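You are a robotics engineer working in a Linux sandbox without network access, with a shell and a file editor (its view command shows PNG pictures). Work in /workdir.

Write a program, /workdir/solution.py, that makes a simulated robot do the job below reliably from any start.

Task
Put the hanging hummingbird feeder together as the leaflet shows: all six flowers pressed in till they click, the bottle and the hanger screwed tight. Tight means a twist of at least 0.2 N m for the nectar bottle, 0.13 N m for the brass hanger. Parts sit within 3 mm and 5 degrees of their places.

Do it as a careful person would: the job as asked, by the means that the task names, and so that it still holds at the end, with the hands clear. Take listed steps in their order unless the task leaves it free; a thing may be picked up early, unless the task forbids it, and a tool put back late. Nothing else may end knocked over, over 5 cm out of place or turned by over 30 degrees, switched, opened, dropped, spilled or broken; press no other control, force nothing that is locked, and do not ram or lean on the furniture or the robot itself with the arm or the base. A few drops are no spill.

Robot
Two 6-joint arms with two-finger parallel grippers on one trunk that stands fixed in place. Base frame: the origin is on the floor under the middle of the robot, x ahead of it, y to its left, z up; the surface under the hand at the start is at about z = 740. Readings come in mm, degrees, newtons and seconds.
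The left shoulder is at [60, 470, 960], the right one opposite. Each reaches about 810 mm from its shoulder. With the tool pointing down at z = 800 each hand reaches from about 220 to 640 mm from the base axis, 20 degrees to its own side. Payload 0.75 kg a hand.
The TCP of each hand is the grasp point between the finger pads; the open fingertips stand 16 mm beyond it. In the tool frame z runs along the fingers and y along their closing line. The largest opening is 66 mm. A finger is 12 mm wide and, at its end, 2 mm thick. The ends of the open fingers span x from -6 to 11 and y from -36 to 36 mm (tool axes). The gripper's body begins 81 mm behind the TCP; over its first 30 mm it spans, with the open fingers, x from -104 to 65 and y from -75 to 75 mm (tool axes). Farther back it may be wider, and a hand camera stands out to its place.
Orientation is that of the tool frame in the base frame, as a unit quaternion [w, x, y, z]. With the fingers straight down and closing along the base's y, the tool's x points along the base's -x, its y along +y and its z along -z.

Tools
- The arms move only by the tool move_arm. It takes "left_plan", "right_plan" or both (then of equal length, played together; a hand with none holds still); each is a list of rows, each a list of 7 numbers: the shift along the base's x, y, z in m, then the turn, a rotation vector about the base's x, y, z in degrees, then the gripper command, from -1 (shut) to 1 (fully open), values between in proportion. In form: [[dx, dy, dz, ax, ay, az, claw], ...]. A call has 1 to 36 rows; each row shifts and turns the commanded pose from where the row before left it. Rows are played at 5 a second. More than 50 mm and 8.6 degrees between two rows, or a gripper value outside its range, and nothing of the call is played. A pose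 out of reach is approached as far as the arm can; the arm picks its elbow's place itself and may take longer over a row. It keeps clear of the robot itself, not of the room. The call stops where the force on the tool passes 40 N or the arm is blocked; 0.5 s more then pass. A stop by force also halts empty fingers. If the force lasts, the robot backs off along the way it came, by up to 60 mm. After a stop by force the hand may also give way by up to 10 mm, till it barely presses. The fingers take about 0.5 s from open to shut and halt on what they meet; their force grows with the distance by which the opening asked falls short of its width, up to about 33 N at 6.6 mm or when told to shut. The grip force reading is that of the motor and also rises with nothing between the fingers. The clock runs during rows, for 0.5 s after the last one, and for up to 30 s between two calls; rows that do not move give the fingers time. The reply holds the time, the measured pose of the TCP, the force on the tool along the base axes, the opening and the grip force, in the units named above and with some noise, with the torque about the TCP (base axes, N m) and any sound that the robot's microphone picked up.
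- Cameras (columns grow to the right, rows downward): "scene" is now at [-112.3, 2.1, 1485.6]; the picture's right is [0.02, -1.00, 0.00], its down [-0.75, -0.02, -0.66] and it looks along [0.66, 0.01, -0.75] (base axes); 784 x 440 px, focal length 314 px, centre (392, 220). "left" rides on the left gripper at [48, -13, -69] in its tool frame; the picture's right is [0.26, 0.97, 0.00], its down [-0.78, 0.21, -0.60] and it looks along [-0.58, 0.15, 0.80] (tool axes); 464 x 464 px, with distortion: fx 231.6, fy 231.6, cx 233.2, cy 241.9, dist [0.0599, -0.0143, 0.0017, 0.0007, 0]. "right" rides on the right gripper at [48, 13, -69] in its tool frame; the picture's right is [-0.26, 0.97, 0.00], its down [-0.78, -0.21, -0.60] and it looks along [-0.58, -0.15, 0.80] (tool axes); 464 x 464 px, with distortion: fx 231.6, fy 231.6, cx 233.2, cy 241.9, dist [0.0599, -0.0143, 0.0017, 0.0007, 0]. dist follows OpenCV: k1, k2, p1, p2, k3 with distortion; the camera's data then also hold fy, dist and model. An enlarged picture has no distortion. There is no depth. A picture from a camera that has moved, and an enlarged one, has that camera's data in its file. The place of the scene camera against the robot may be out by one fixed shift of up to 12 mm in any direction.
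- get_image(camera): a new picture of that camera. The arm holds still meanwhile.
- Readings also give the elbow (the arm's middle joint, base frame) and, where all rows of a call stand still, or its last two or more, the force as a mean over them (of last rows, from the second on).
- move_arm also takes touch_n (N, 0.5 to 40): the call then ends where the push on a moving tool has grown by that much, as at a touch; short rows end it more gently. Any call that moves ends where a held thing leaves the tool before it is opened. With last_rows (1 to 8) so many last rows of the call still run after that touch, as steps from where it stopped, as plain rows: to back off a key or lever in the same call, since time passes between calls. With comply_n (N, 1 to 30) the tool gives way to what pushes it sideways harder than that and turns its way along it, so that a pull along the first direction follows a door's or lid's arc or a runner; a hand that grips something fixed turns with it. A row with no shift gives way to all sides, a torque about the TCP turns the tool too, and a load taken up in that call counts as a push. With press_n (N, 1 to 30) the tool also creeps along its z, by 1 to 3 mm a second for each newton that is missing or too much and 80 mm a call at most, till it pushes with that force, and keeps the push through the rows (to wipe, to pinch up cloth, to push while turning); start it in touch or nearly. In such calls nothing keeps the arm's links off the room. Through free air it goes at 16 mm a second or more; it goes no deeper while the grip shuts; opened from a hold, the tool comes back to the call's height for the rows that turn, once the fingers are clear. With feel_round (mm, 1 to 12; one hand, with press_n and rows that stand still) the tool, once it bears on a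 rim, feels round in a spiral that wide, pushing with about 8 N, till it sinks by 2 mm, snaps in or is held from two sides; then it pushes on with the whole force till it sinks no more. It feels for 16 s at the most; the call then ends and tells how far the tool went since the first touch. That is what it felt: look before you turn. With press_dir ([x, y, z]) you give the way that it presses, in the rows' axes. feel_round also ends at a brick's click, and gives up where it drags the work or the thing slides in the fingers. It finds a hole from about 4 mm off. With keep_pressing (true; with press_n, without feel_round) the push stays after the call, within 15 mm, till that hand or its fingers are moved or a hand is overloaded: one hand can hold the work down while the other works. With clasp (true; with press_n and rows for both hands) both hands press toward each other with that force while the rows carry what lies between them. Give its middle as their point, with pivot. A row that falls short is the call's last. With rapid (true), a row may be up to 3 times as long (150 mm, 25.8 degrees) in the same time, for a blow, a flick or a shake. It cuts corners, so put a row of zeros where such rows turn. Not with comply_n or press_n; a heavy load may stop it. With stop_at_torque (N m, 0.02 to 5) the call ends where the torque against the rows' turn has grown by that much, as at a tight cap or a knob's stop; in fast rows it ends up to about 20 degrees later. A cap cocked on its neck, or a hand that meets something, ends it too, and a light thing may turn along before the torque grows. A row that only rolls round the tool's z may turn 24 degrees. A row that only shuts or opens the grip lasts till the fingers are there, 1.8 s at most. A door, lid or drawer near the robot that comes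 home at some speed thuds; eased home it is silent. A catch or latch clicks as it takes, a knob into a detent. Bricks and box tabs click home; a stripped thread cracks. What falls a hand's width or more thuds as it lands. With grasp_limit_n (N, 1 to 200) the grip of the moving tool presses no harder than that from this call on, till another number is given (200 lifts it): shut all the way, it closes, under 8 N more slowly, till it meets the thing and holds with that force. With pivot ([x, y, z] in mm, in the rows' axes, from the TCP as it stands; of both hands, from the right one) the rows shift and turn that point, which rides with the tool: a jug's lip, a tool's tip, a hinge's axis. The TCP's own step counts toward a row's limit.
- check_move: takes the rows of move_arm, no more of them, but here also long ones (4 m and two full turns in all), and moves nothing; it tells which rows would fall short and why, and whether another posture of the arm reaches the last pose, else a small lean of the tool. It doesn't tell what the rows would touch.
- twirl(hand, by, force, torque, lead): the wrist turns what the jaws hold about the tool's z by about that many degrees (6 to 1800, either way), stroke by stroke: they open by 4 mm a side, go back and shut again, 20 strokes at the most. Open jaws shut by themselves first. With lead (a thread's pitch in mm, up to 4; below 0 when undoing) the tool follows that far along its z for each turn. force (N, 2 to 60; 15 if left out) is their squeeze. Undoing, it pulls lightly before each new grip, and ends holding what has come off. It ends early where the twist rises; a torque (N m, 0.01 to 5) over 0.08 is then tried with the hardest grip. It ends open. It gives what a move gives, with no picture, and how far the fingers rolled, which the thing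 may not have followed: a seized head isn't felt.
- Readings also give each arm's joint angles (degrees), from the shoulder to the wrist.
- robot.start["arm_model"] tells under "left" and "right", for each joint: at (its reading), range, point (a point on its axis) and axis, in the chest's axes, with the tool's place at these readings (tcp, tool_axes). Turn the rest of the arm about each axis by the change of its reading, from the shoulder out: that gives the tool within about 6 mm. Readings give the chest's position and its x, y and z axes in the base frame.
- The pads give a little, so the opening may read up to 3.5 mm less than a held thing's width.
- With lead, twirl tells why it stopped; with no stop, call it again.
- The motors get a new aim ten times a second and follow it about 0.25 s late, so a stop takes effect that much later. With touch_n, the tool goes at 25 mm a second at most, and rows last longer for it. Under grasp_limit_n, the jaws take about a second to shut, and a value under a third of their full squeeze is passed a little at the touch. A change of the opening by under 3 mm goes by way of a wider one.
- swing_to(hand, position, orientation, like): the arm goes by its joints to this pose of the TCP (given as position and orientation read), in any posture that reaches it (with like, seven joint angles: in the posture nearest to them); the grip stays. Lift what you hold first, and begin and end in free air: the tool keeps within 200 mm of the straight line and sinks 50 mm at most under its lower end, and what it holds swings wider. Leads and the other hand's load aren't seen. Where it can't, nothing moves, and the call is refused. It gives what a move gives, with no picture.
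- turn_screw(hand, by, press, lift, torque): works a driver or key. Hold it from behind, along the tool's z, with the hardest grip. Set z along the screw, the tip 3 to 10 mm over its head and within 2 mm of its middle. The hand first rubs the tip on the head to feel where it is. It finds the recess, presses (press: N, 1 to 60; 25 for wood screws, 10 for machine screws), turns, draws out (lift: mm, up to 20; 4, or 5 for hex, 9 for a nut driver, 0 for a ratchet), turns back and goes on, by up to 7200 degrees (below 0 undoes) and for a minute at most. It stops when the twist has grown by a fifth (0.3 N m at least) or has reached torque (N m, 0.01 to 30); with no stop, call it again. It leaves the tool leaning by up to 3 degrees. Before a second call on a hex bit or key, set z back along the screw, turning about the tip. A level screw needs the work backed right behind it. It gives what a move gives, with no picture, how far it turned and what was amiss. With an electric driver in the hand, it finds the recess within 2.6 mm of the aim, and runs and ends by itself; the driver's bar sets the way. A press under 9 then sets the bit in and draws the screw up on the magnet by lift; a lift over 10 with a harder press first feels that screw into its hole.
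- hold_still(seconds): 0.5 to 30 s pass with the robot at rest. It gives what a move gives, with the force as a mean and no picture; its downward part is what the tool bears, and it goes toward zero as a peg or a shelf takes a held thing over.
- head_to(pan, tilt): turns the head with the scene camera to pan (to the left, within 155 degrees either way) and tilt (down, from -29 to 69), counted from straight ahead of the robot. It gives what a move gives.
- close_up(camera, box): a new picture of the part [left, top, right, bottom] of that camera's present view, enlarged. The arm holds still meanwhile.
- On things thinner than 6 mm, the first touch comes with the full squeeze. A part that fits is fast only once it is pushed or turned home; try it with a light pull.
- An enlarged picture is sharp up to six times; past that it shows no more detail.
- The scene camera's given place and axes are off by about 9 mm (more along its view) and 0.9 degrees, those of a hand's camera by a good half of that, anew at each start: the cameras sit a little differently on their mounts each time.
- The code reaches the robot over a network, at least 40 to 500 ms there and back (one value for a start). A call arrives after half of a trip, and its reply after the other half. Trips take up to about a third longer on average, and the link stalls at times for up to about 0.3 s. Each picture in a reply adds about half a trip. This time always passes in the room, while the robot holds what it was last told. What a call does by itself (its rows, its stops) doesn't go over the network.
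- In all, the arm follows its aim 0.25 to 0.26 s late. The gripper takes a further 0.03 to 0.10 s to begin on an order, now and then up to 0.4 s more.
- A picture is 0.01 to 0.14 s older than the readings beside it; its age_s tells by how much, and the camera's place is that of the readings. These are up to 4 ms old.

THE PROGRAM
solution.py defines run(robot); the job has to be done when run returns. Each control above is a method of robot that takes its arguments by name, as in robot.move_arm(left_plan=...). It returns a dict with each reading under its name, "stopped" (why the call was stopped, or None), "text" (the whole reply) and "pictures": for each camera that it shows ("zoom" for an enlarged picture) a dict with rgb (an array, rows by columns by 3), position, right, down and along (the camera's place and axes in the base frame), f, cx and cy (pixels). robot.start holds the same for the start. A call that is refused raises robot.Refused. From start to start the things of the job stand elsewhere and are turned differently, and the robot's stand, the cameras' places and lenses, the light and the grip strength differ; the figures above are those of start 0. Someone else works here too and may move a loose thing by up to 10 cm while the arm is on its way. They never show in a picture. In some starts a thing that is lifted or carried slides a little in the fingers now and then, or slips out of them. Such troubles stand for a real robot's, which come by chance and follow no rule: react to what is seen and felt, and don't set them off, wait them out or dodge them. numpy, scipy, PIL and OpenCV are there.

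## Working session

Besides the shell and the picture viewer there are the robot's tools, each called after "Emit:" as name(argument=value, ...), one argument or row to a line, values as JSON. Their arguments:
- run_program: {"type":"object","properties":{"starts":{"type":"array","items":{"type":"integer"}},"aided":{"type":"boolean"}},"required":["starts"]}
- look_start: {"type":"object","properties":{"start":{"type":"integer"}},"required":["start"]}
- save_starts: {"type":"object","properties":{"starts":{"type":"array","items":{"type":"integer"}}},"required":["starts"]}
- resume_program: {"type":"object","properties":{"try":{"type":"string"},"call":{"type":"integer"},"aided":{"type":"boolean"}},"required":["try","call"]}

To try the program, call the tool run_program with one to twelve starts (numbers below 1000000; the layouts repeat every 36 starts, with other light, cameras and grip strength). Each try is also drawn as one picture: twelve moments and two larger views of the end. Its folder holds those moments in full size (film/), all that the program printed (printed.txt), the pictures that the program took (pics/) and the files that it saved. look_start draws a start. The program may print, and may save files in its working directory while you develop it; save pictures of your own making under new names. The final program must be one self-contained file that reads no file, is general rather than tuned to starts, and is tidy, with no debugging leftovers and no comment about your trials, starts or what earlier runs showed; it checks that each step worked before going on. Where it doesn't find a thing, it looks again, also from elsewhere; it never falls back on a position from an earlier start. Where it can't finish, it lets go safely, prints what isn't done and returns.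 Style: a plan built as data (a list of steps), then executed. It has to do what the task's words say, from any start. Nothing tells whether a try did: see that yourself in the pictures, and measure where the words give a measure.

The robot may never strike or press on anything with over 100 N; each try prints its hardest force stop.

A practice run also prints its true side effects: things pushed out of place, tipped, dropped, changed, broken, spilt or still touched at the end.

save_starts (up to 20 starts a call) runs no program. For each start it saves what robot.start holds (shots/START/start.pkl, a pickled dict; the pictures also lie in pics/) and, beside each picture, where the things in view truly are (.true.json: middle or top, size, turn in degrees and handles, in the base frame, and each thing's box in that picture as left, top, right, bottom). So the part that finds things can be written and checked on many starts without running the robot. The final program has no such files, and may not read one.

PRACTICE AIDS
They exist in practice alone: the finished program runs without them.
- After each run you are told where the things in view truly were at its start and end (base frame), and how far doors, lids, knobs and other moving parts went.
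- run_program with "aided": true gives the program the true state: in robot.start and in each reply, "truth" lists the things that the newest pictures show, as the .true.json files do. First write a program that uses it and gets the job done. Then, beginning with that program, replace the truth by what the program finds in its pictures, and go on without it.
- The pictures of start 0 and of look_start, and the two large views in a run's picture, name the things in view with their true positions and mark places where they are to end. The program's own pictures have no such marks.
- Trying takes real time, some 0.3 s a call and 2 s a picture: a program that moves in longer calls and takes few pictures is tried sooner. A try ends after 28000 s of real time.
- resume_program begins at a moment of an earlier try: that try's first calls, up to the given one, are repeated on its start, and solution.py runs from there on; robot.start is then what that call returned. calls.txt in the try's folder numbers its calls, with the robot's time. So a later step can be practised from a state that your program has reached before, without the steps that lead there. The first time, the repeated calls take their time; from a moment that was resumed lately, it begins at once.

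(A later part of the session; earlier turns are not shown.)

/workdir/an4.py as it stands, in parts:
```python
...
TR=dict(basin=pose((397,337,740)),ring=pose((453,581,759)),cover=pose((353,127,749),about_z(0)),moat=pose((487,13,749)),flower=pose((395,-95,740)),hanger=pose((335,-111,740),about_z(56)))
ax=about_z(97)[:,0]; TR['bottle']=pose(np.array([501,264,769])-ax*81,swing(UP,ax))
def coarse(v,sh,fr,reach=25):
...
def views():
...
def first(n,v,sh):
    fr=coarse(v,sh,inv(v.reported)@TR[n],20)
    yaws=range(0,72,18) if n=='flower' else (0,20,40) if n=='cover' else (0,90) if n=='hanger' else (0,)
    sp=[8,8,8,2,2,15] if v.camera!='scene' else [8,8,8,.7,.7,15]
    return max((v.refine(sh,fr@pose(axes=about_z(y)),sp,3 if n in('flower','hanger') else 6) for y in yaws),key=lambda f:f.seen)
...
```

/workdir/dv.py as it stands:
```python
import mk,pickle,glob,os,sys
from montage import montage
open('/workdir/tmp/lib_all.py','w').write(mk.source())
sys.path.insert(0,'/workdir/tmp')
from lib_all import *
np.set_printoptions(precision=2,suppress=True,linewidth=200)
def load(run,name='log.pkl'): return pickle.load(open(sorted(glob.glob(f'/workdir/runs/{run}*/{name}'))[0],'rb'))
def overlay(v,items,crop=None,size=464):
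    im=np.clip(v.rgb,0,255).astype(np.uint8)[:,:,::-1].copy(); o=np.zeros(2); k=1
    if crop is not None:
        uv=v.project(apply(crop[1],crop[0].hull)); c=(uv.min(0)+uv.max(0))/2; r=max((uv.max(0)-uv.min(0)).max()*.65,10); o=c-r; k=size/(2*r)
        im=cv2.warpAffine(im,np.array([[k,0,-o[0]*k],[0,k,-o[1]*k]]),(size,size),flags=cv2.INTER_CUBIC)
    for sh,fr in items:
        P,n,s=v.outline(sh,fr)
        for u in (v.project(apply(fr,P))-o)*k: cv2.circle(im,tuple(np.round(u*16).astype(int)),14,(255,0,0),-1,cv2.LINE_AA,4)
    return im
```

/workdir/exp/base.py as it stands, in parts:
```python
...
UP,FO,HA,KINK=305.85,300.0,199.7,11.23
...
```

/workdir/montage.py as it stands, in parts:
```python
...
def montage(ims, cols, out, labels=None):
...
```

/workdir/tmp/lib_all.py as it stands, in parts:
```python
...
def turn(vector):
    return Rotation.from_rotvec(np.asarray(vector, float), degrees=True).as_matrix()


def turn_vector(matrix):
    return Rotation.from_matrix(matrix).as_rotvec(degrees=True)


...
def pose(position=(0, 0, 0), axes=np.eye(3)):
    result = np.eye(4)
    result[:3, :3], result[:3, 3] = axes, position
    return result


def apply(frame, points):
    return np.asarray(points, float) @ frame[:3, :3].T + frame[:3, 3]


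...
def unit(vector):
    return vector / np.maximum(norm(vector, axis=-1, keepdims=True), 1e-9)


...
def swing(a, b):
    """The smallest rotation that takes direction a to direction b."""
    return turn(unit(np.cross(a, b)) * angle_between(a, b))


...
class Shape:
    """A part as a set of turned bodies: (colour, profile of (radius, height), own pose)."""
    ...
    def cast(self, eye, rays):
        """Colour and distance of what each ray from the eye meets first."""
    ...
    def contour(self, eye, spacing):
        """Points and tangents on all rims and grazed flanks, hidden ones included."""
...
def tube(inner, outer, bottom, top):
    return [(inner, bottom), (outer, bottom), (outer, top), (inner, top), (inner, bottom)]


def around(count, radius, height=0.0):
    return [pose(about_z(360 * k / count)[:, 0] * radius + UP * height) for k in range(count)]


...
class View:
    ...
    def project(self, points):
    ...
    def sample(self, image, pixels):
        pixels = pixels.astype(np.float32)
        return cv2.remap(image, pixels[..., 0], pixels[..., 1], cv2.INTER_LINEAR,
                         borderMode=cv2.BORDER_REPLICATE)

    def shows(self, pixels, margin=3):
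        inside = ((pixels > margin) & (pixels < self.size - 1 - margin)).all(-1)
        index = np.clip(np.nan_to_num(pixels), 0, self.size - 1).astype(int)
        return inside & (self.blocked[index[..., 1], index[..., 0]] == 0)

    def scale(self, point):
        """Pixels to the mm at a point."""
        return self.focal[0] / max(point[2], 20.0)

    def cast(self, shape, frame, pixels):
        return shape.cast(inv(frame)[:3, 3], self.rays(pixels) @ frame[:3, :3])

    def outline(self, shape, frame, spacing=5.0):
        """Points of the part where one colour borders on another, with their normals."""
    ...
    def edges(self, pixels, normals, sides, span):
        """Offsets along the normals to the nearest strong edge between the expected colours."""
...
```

View /workdir/tmp/m.png

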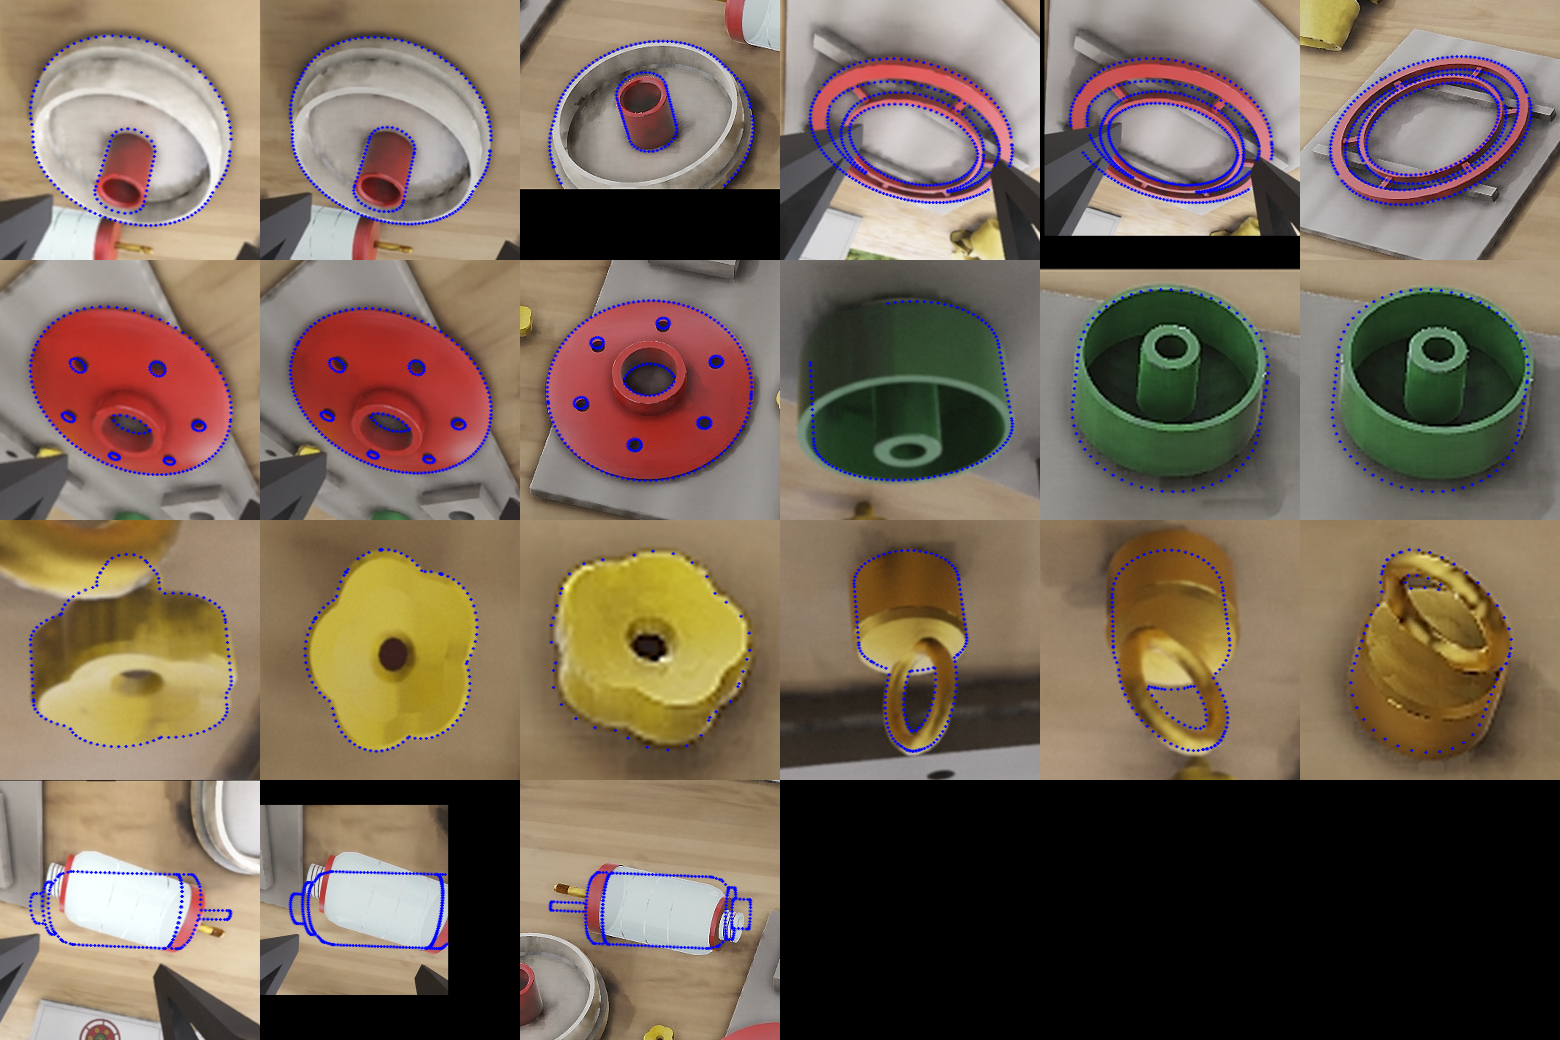

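```bash
cd /workdir; sed -i 's/ax=about_z(97)/ax=about_z(83)/' an4.py; cat > an5.py <<'EOF'
from an4 import *
from scipy.spatial import cKDTree
def eye(R,r): return [(R+r*np.cos(a),r*np.sin(a)) for a in np.linspace(0,2*np.pi,13)]
B={
'basin':(dict(R=67,zf=8,Rw=62,Rt=60,Ri=57,zt=28,zb=4,pi=12.5,po=16,pz=48),lambda R,zf,Rw,Rt,Ri,zt,zb,pi,po,pz:Shape((WHITE,[(0,0),(R,0),(R,zf),(Rw,zf),(Rt,zt),(Ri,zt),(Ri,zb),(0,zb)]),(RED,tube(pi,po,zb,pz)))),
'ring':(dict(a=82,R=92,h=9,c=62,d=66,g=8,g0=0.5),lambda a,R,h,c,d,g,g0:Shape((RED,tube(a,R,0,h)),(RED,tube(c,d,g0,g)))),
'cover':(dict(R=63,e=2,ri=17,ro=22,zc=4,h=18,rp=44,zp=4,rh=4),lambda R,e,ri,ro,zc,h,rp,zp,rh:Shape((RED,[(ri,0),(R,0),(R,e),(rp-5,zp),(ro,zc),(ro,h),(ri,h),(ri,0)]),*[(DARK,[(0,.05),(rh,.05)],p) for p in around(6,rp,zp)])),
'flower':(dict(rs=3.7,zh=10,rp=6.3,op=5.5,h=18,c=.6),lambda rs,zh,rp,op,h,c:Shape((YELLOW,[(0,0),(2.5,0),(rs,2),(rs,zh),(0,zh)]),*[(YELLOW,[(0,zh),(rp-c,zh),(rp,zh+c),(rp,h-c),(rp-c,h),(0,h)],p) for p in around(5,op)])),
'moat':(dict(R=25,Rb=24.9,Ri=23,h=22,ti=4,to=7.5,th=26,zb=3),lambda R,Rb,Ri,h,ti,to,th,zb:Shape((GREEN,[(ti,0),(Rb,0),(R,h),(Ri,h),(Ri,zb),(to,zb),(to,th),(ti,th),(ti,0)]))),
'hanger':(dict(R=13,h=17,c=1.5,er=10,et=2.3,ez=29),lambda R,h,c,er,et,ez:Shape((YELLOW,[(0,0),(R,0),(R,h),(R-c,h+c),(0,h+c)]),(YELLOW,eye(er,et),pose((0,0,ez),turn((90,0,0)))))),
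'bottle':(dict(rn=12,z1=13,rc=21,z2=17,r3=26.5,z3=24,R=28.8,z4=32,z5=113,Rc=29,z6=125,r7=26,z7=128,rs=3.5,H=162),lambda rn,z1,rc,z2,r3,z3,R,z4,z5,Rc,z6,r7,z7,rs,H:Shape((WHITE,rod(rn,0,z1)),(RED,rod(rc,z1,z2)),(WHITE,[(0,z2),(rc-1,z2),(r3,z3),(R,z4),(R,z5),(0,z5)]),(RED,[(0,z5),(Rc,z5),(Rc,z6),(r7,z7),(0,z7)]),(YELLOW,rod(rs,z7,H)))),
}
def creases(v,sh,fr,span):
    e=inv(fr)[:3,3]; P,T=sh.contour(e,5/v.scale(apply(fr,sh.middle))); uv=v.project(apply(fr,P))
    n=unit(v.project(apply(fr,P+.05*T))-uv)@[[0,1],[-1,0]]
    c,d=(a.reshape(2,-1) for a in v.cast(sh,fr,uv+np.array([-.1,.1])[:,None,None]*n))
    k=v.shows(uv)&(c[0]==c[1])&(c[0]!=0)&(abs(norm(P-e,axis=1)-d.min(0))<.7); P,uv,n=P[k],uv[k],n[k]
    if not len(P): return P,n,np.zeros(0),np.zeros(0,bool)
    o=np.arange(-span-1,span+1.01,.25); st=v.sample(cv2.GaussianBlur(v.rgb,(0,0),.8),uv[:,None]+o[None,:,None]*n[:,None])
    g=norm(st[:,8:]-st[:,:-8],axis=2); b=g.argmax(1)
    return P,n,o[4:-4][b],(g.max(1)>22)&(b>0)&(b<g.shape[1]-1)
V=views(); ims=[]
for name in sys.argv[1:]:
    par,build=B[name]; keys=list(par); x=np.array([par[k] for k in keys],float); x0=x.copy()
    vs=V[name]; F=[first(name,v,build(*x)).frame for v in vs]; F0=[inv(v.reported)@TR[name] for v in vs]
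    if name=='flower': vs,F,F0=vs[1:],F[1:],F0[1:]
    for it,span in enumerate([7,6,5,4,4,3,3,2.5,2.5,2.5]):
        sh=build(*x); rows=[];rhs=[]; nx=len(x); N=nx+6*len(vs); sup=[]
        for i,(v,fr) in enumerate(zip(vs,F)):
            P,n,s=v.outline(sh,fr); off,ok=v.edges(v.project(apply(fr,P)),n,s,span); sup.append(np.mean(ok&(abs(off)<1)))
            if it>2 and name not in('flower','hanger'):
                P2,n2,o2,k2=creases(v,sh,fr,span); P,n,off,ok=np.r_[P,P2],np.r_[n,n2],np.r_[off,o2],np.r_[ok,k2]
            f=lambda fr,P:(v.project(apply(fr,P))*n).sum(1); b=f(fr,P); J=np.zeros((len(P),N)); sp=5/v.scale(apply(fr,sh.middle))
            for j in range(nx):
                Q=build(*(x+1e-3*np.eye(nx)[j])).contour(inv(fr)[:3,3],sp)[0]; d,k=cKDTree(Q).query(P); J[:,j]=np.where(d<.01,(f(fr,Q[k])-b)/1e-3,0)
            for j in range(6):
                e=1e-3*np.eye(6)[j]; J[:,nx+6*i+j]=(f(fr@pose(e[:3],turn(e[3:])),P)-b)/1e-3
            w=ok/(1+(off/(span/3))**2)*.5; rows.append(J*w[:,None]); rhs.append(off*w)
            D=inv(fr)@F0[i]; pr=np.zeros((6,N)); sg=np.array([6,6,6,.8,.8,1e3] if v.camera=='scene' else [9,9,9,2.5,2.5,1e3]); sg[5]=30
            pr[:,nx+6*i:nx+6*i+6]=np.diag(1/sg); rows.append(pr); rhs.append(np.r_[D[:3,3],turn_vector(swing(UP,D[:3,2]))]/sg)
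        sg=np.array([{('basin','R'):.3,('basin','pz'):.3,('ring','R'):.3,('cover','R'):.3,('bottle','H'):.2,('flower','h'):.2}.get((name,k),2.) for k in keys])
        rows.append(np.eye(nx,N)/sg[:,None]); rhs.append((x0-x)/sg)
        d=np.linalg.lstsq(np.concatenate(rows),np.concatenate(rhs),rcond=None)[0]; x+=d[:nx]
        F=[fr@pose(e[:3],turn(e[3:])) for fr,e in zip(F,d[nx:].reshape(-1,6))]
    print(name,{k:round(float(a),1) for k,a in zip(keys,x)},np.round(sup,2))
    sh=build(*x)
    for i in (0,-2):
        v,fr=vs[i],F[i]; im=overlay(v,[(sh,fr)],(sh,fr),330)
        uv=v.project(apply(fr,sh.hull)); c=(uv.min(0)+uv.max(0))/2; r=max((uv.max(0)-uv.min(0)).max()*.65,10)
        if name not in('flower','hanger'):
          for u in (v.project(apply(fr,creases(v,sh,fr,2)[0]))-c+r)*330/2/r: cv2.circle(im,tuple(np.round(u*16).astype(int)),10,(0,255,255),-1,cv2.LINE_AA,4)
        ims.append(im)
montage(ims,5,'tmp/m.png')
EOF
time python3 an5.py basin ring cover moat bottle flower hanger
```

```text
basin {'R': 66.8, 'zf': 8.5, 'Rw': 61.8, 'Rt': 60.7, 'Ri': 56.5, 'zt': 28.5, 'zb': 7.8, 'pi': 12.2, 'po': 16.0, 'pz': 47.9} [0.88 0.87 0.84 0.83 0.65 0.83 0.65]
ring {'a': 82.6, 'R': 91.7, 'h': 8.5, 'c': 62.6, 'd': 67.0, 'g': 8.6, 'g0': 0.6} [0.69 0.78 0.77]
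cover {'R': 63.4, 'e': 1.2, 'ri': 17.0, 'ro': 22.6, 'zc': 3.9, 'h': 16.2, 'rp': 43.0, 'zp': 2.5, 'rh': 4.0} [1.   0.99 0.82]
moat {'R': 23.9, 'Rb': 23.9, 'Ri': 23.8, 'h': 20.5, 'ti': 4.3, 'to': 7.6, 'th': 24.9, 'zb': 2.2} [0.66 0.54 0.62]
bottle {'rn': 11.9, 'z1': 12.7, 'rc': 21.2, 'z2': 15.8, 'r3': 25.8, 'z3': 25.0, 'R': 28.8, 'z4': 34.0, 'z5': 112.1, 'Rc': 28.8, 'z6': 123.3, 'r7': 26.3, 'z7': 125.9, 'rs': 3.6, 'H': 162.0} [0.68 0.28 0.79 0.96 0.65 0.62]
flower {'rs': 3.7, 'zh': 10.5, 'rp': 6.2, 'op': 5.2, 'h': 18.0, 'c': 0.9} [0.95 0.74 0.76]
hanger {'R': 13.3, 'h': 15.7, 'c': 1.3, 'er': 10.8, 'et': 2.1, 'ez': 30.1} [0.59 0.76 0.32]
real	0m20.805s
user	0m25.337s
sys	0m0.500s
```

View /workdir/tmp/m.png

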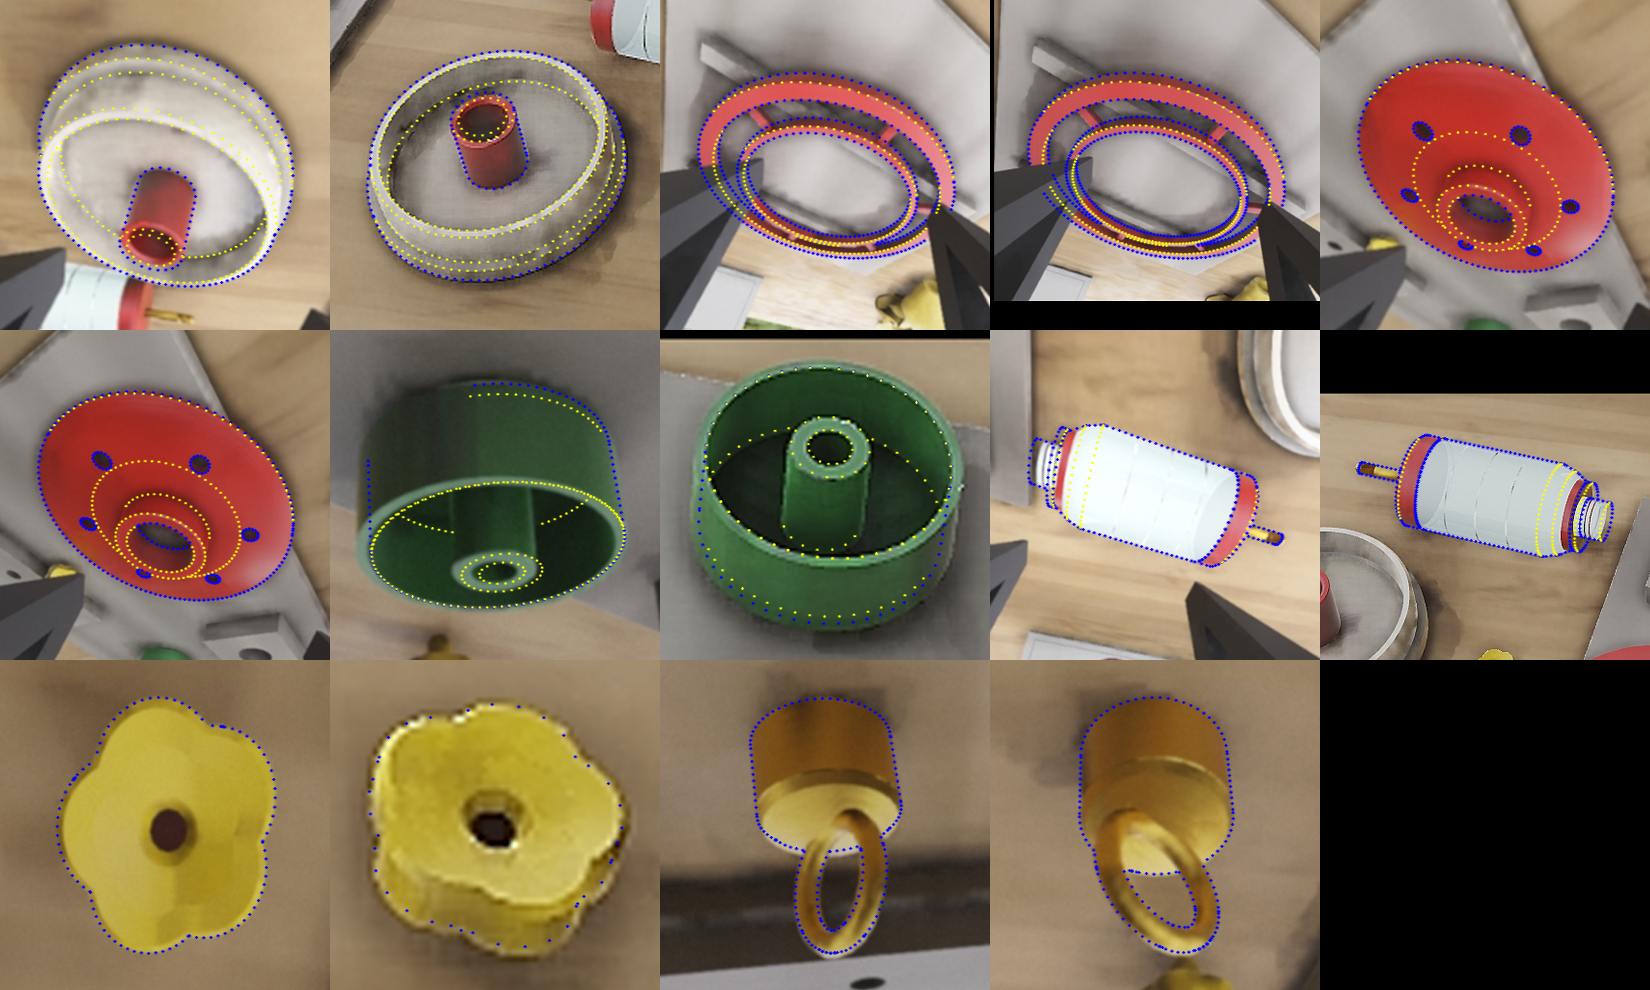

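```bash
cd /workdir && ls && wc -l src/*.py && cat src/a_geom.py src/b_shape.py src/c_parts.py
```

```text
an1.py
an2.py
an3.py
an4.py
an5.py
dev.py
dv.py
exp
mk.py
montage.py
pics
runs
shots
solution.py
src
start0
tmp
  117 src/a_geom.py
   79 src/b_shape.py
   26 src/c_parts.py
  153 src/d_view.py
  375 total
"""Assembles the hummingbird feeder in the order of its leaflet.

Lengths are in mm and angles in degrees. A pose is a 4 x 4 matrix; a part's own
frame has its origin in the middle of its underside and z along its axis.
"""
import itertools

import cv2
import numpy as np
from scipy import ndimage
from scipy.optimize import least_squares
from scipy.spatial.transform import Rotation

HANDS = ("left", "right")
UP = np.array([0.0, 0.0, 1.0])
norm = np.linalg.norm
inv = np.linalg.inv


# ------------------------------------------------------------------ geometry

def turn(vector):
    return Rotation.from_rotvec(np.asarray(vector, float), degrees=True).as_matrix()


def turn_vector(matrix):
    return Rotation.from_matrix(matrix).as_rotvec(degrees=True)


def about_z(angle):
    c, s = np.cos(np.radians(angle)), np.sin(np.radians(angle))
    return np.array([[c, -s, 0], [s, c, 0], [0, 0, 1.0]])


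def about_y(angle):
    c, s = np.cos(np.radians(angle)), np.sin(np.radians(angle))
    return np.array([[c, 0, s], [0, 1.0, 0], [-s, 0, c]])


def pose(position=(0, 0, 0), axes=np.eye(3)):
    result = np.eye(4)
    result[:3, :3], result[:3, 3] = axes, position
    return result


def apply(frame, points):
    return np.asarray(points, float) @ frame[:3, :3].T + frame[:3, 3]


def shifted(frame, offset):
    return pose(frame[:3, 3] + offset, frame[:3, :3])


def unit(vector):
    return vector / np.maximum(norm(vector, axis=-1, keepdims=True), 1e-9)


def heading(vector):
    return float(np.degrees(np.arctan2(vector[1], vector[0])))


def angle_between(a, b):
    return float(np.degrees(np.arctan2(norm(np.cross(a, b)), np.dot(a, b))))


def swing(a, b):
    """The smallest rotation that takes direction a to direction b."""
    return turn(unit(np.cross(a, b)) * angle_between(a, b))


def wrap(angle, period=360.0):
    return (angle + period / 2) % period - period / 2


def pointing_down(yaw, tilt=0.0):
    """Tool axes with the camera looking toward yaw and the fingers tilted that way."""
    return about_z(yaw) @ about_y(180.0 - tilt)


class Kinematics:
    """Closed-form model of one arm; all six angles count right-handed."""

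    LIMITS = np.array([[-170, 170], [-95, 66], [24, 168], [-170, 170], [12, 122], [-171, 171]])

    def __init__(self, model, chest):
        points = np.array(model["point"], float)
        self.shoulder = points[1] + chest
        upper = points[3] - points[1]
        self.upper = norm(upper)
        self.fore = norm(points[5] - points[3])
        self.hand = norm(np.array(model["tcp"]) - points[5])
        self.kink = angle_between(upper, UP) - model["at"][1]

    def tool(self, q):
        waist = about_z(q[0])
        elbow = self.shoulder + waist @ about_y(q[1] + self.kink)[:, 2] * self.upper
        forearm = waist @ about_y(q[1] + q[2])
        axes = forearm @ about_z(q[3]) @ about_y(q[4]) @ about_z(q[5])
        return pose(elbow + forearm[:, 2] * self.fore + axes[:, 2] * self.hand, axes)

    def joints(self, tool):
        wrist = tool[:3, 3] - tool[:3, 2] * self.hand - self.shoulder
        cosine = (wrist @ wrist - self.upper ** 2 - self.fore ** 2) / (2 * self.upper * self.fore)
        bend = np.arccos(np.clip(cosine, -1, 1))
        lean = np.arctan2(norm(wrist[:2]), wrist[2]) - np.arctan2(
            self.fore * np.sin(bend), self.upper + self.fore * cosine)
        bend, lean, waist = np.degrees(bend), np.degrees(lean), heading(wrist)
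        m = (about_z(waist) @ about_y(lean + bend)).T @ tool[:3, :3]
        return np.array([waist, lean - self.kink, bend + self.kink, heading(m[:, 2]),
                         np.degrees(np.arccos(np.clip(m[2, 2], -1, 1))),
                         heading([-m[2, 0], m[2, 1]])])

    def slack(self, tool):
        """Degrees left to the nearest joint limit; below zero the pose is out of reach."""
        q = self.joints(tool)
        return float(np.min([q - self.LIMITS[:, 0], self.LIMITS[:, 1] - q]))


# -------------------------------------------------------------------- shapes

NOTHING, RED, YELLOW, GREEN, WHITE, DARK = range(6)


class Shape:
    """A part as a set of turned bodies: (colour, profile of (radius, height), own pose)."""

    def __init__(self, *bodies):
        self.bodies = [(colour, np.array(profile, float), where[0] if where else np.eye(4))
                       for colour, profile, *where in bodies]
        circle = unit(np.array([about_z(a)[:, 0] for a in range(0, 360, 30)]))
        self.hull = np.concatenate([apply(where, circle * r + UP * z)
                                    for _, profile, where in self.bodies for r, z in profile])
        self.height = self.hull[:, 2].max()
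        self.radius = norm(self.hull[:, :2], axis=1).max()
        self.middle = UP * self.height / 2

    def cast(self, eye, rays):
        """Colour and distance of what each ray from the eye meets first."""
        colours, depths = np.full(len(rays), NOTHING), np.full(len(rays), np.inf)
        for colour, profile, where in self.bodies:
            o, d = apply(inv(where), eye), rays @ where[:3, :3]
            start, span = profile[:-1], np.diff(profile, axis=0)
            nr, nz = unit(span)[:, 1], -unit(span)[:, 0]
            u, v = nr * start[:, 0] + nz * (start[:, 1] - o[2]), nz * d[:, 2:]
            a, b, c = (d[:, :2] ** 2).sum(1)[:, None], (d[:, :2] @ o[:2])[:, None], o[:2] @ o[:2]
            root = nr ** 4 * (b * b - a * c) + nr ** 2 * (2 * b * u * v + a * u * u + c * v * v)
            with np.errstate(invalid="ignore", divide="ignore"):
                for sign in (-1, 1):
                    t = (sign * np.sqrt(root) - nr ** 2 * b - u * v) / (nr ** 2 * a - v * v)
                    dr = np.sqrt(a * t * t + 2 * b * t + c) - start[:, 0]
                    dz = o[2] + t * d[:, 2:] - start[:, 1]
                    along = (dr * span[:, 0] + dz * span[:, 1]) / (span ** 2).sum(1)
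                    hit = (t > 0) & (abs(along - 0.5) <= 0.5) & (abs(nr * dr + nz * dz) < 0.01)
                    t = np.where(hit, t, np.inf).min(1)
                    colours[t < depths] = colour
                    depths = np.minimum(depths, t)
        return colours, depths

    def contour(self, eye, spacing):
        """Points and tangents on all rims and grazed flanks, hidden ones included."""
        points, tangents = [], []
        for _, profile, where in self.bodies:
            o, spots, ways = apply(inv(where), eye), [], []
            for r, z in np.unique(profile[profile[:, 0] > 0], axis=0):
                a = np.linspace(0, 2 * np.pi, int(np.clip(6.3 * r / spacing, 16, 120)), False)
                spots.append(np.c_[r * np.cos(a), r * np.sin(a), 0 * a + z])
                ways.append(np.c_[-np.sin(a), np.cos(a), 0 * a])
            for (r, z), (dr, dz) in zip(profile[:-1], np.diff(profile, axis=0)):
                lever, reach = dz * r - dr * (z - o[2]), dz * norm(o[:2])
                count = int(min(np.hypot(dr, dz) / spacing + 0.5, 30))
                if abs(lever) >= abs(reach) or count == 0:
                    continue
                share = (np.arange(count)[:, None] + 0.5) / count
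                for side in (-1, 1):
                    out = about_z(heading(o) + side * np.degrees(np.arccos(lever / reach)))[:, 0]
                    spots.append(out * (r + share * dr) + UP * (z + share * dz))
                    ways.append(np.tile(unit(out * dr + UP * dz), (count, 1)))
            points.append(apply(where, np.concatenate(spots)))
            tangents.append(np.concatenate(ways) @ where[:3, :3].T)
        return np.concatenate(points), np.concatenate(tangents)

    def moved(self, frame):
        return [(colour, profile, frame @ where) for colour, profile, where in self.bodies]


def rod(radius, bottom, top):
    return [(0, bottom), (radius, bottom), (radius, top), (0, top)]


def tube(inner, outer, bottom, top):
    return [(inner, bottom), (outer, bottom), (outer, top), (inner, top), (inner, bottom)]


def around(count, radius, height=0.0):
    return [pose(about_z(360 * k / count)[:, 0] * radius + UP * height) for k in range(count)]


PORTS = around(6, 44.0, 6.0)
EYELET = [(11 + 2.2 * np.cos(a), 2.2 * np.sin(a)) for a in np.linspace(0, 2 * np.pi, 9)]
SHAPES = {
    "basin": Shape(
        (WHITE, [(0, 0), (67, 0), (67, 10), (62, 10), (60, 28), (57, 28), (57, 4), (0, 4)]),
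        (RED, tube(12.5, 16, 4, 48))),
    "ring": Shape((RED, tube(82, 92, 0, 9)), (RED, tube(63, 68, 0, 7))),
    "cover": Shape(
        (RED, [(17, 0), (63, 0), (63, 3), (22, 7), (22, 18), (17, 18), (17, 0)]),
        *[(DARK, [(0, 0.3), (4, 0.3)], port) for port in PORTS]),
    "flower": Shape(
        (YELLOW, [(0, 0), (2.5, 0), (3.7, 2), (3.7, 10), (0, 10)]),
        *[(YELLOW, rod(6.3, 10, 18), petal) for petal in around(5, 5.5)]),
    "bottle": Shape(
        (WHITE, rod(12, 0, 13)), (RED, rod(21, 13, 17)),
        (WHITE, [(0, 17), (20, 17), (27, 24), (29, 32), (29, 114), (0, 114)]),
        (RED, [(0, 114), (29, 114), (29, 125), (26, 128), (0, 128)]),
        (YELLOW, rod(3.5, 128, 162))),
    "moat": Shape(
        (GREEN, [(4, 0), (26, 0), (26, 24), (24, 24), (24, 3), (8, 3), (8, 26), (4, 26), (4, 0)])),
    "hanger": Shape(
        (YELLOW, [(0, 0), (12, 0), (12, 16), (11, 17), (0, 17)]),
        (YELLOW, EYELET, pose((0, 0, 28), turn((90, 0, 0))))),
}
```

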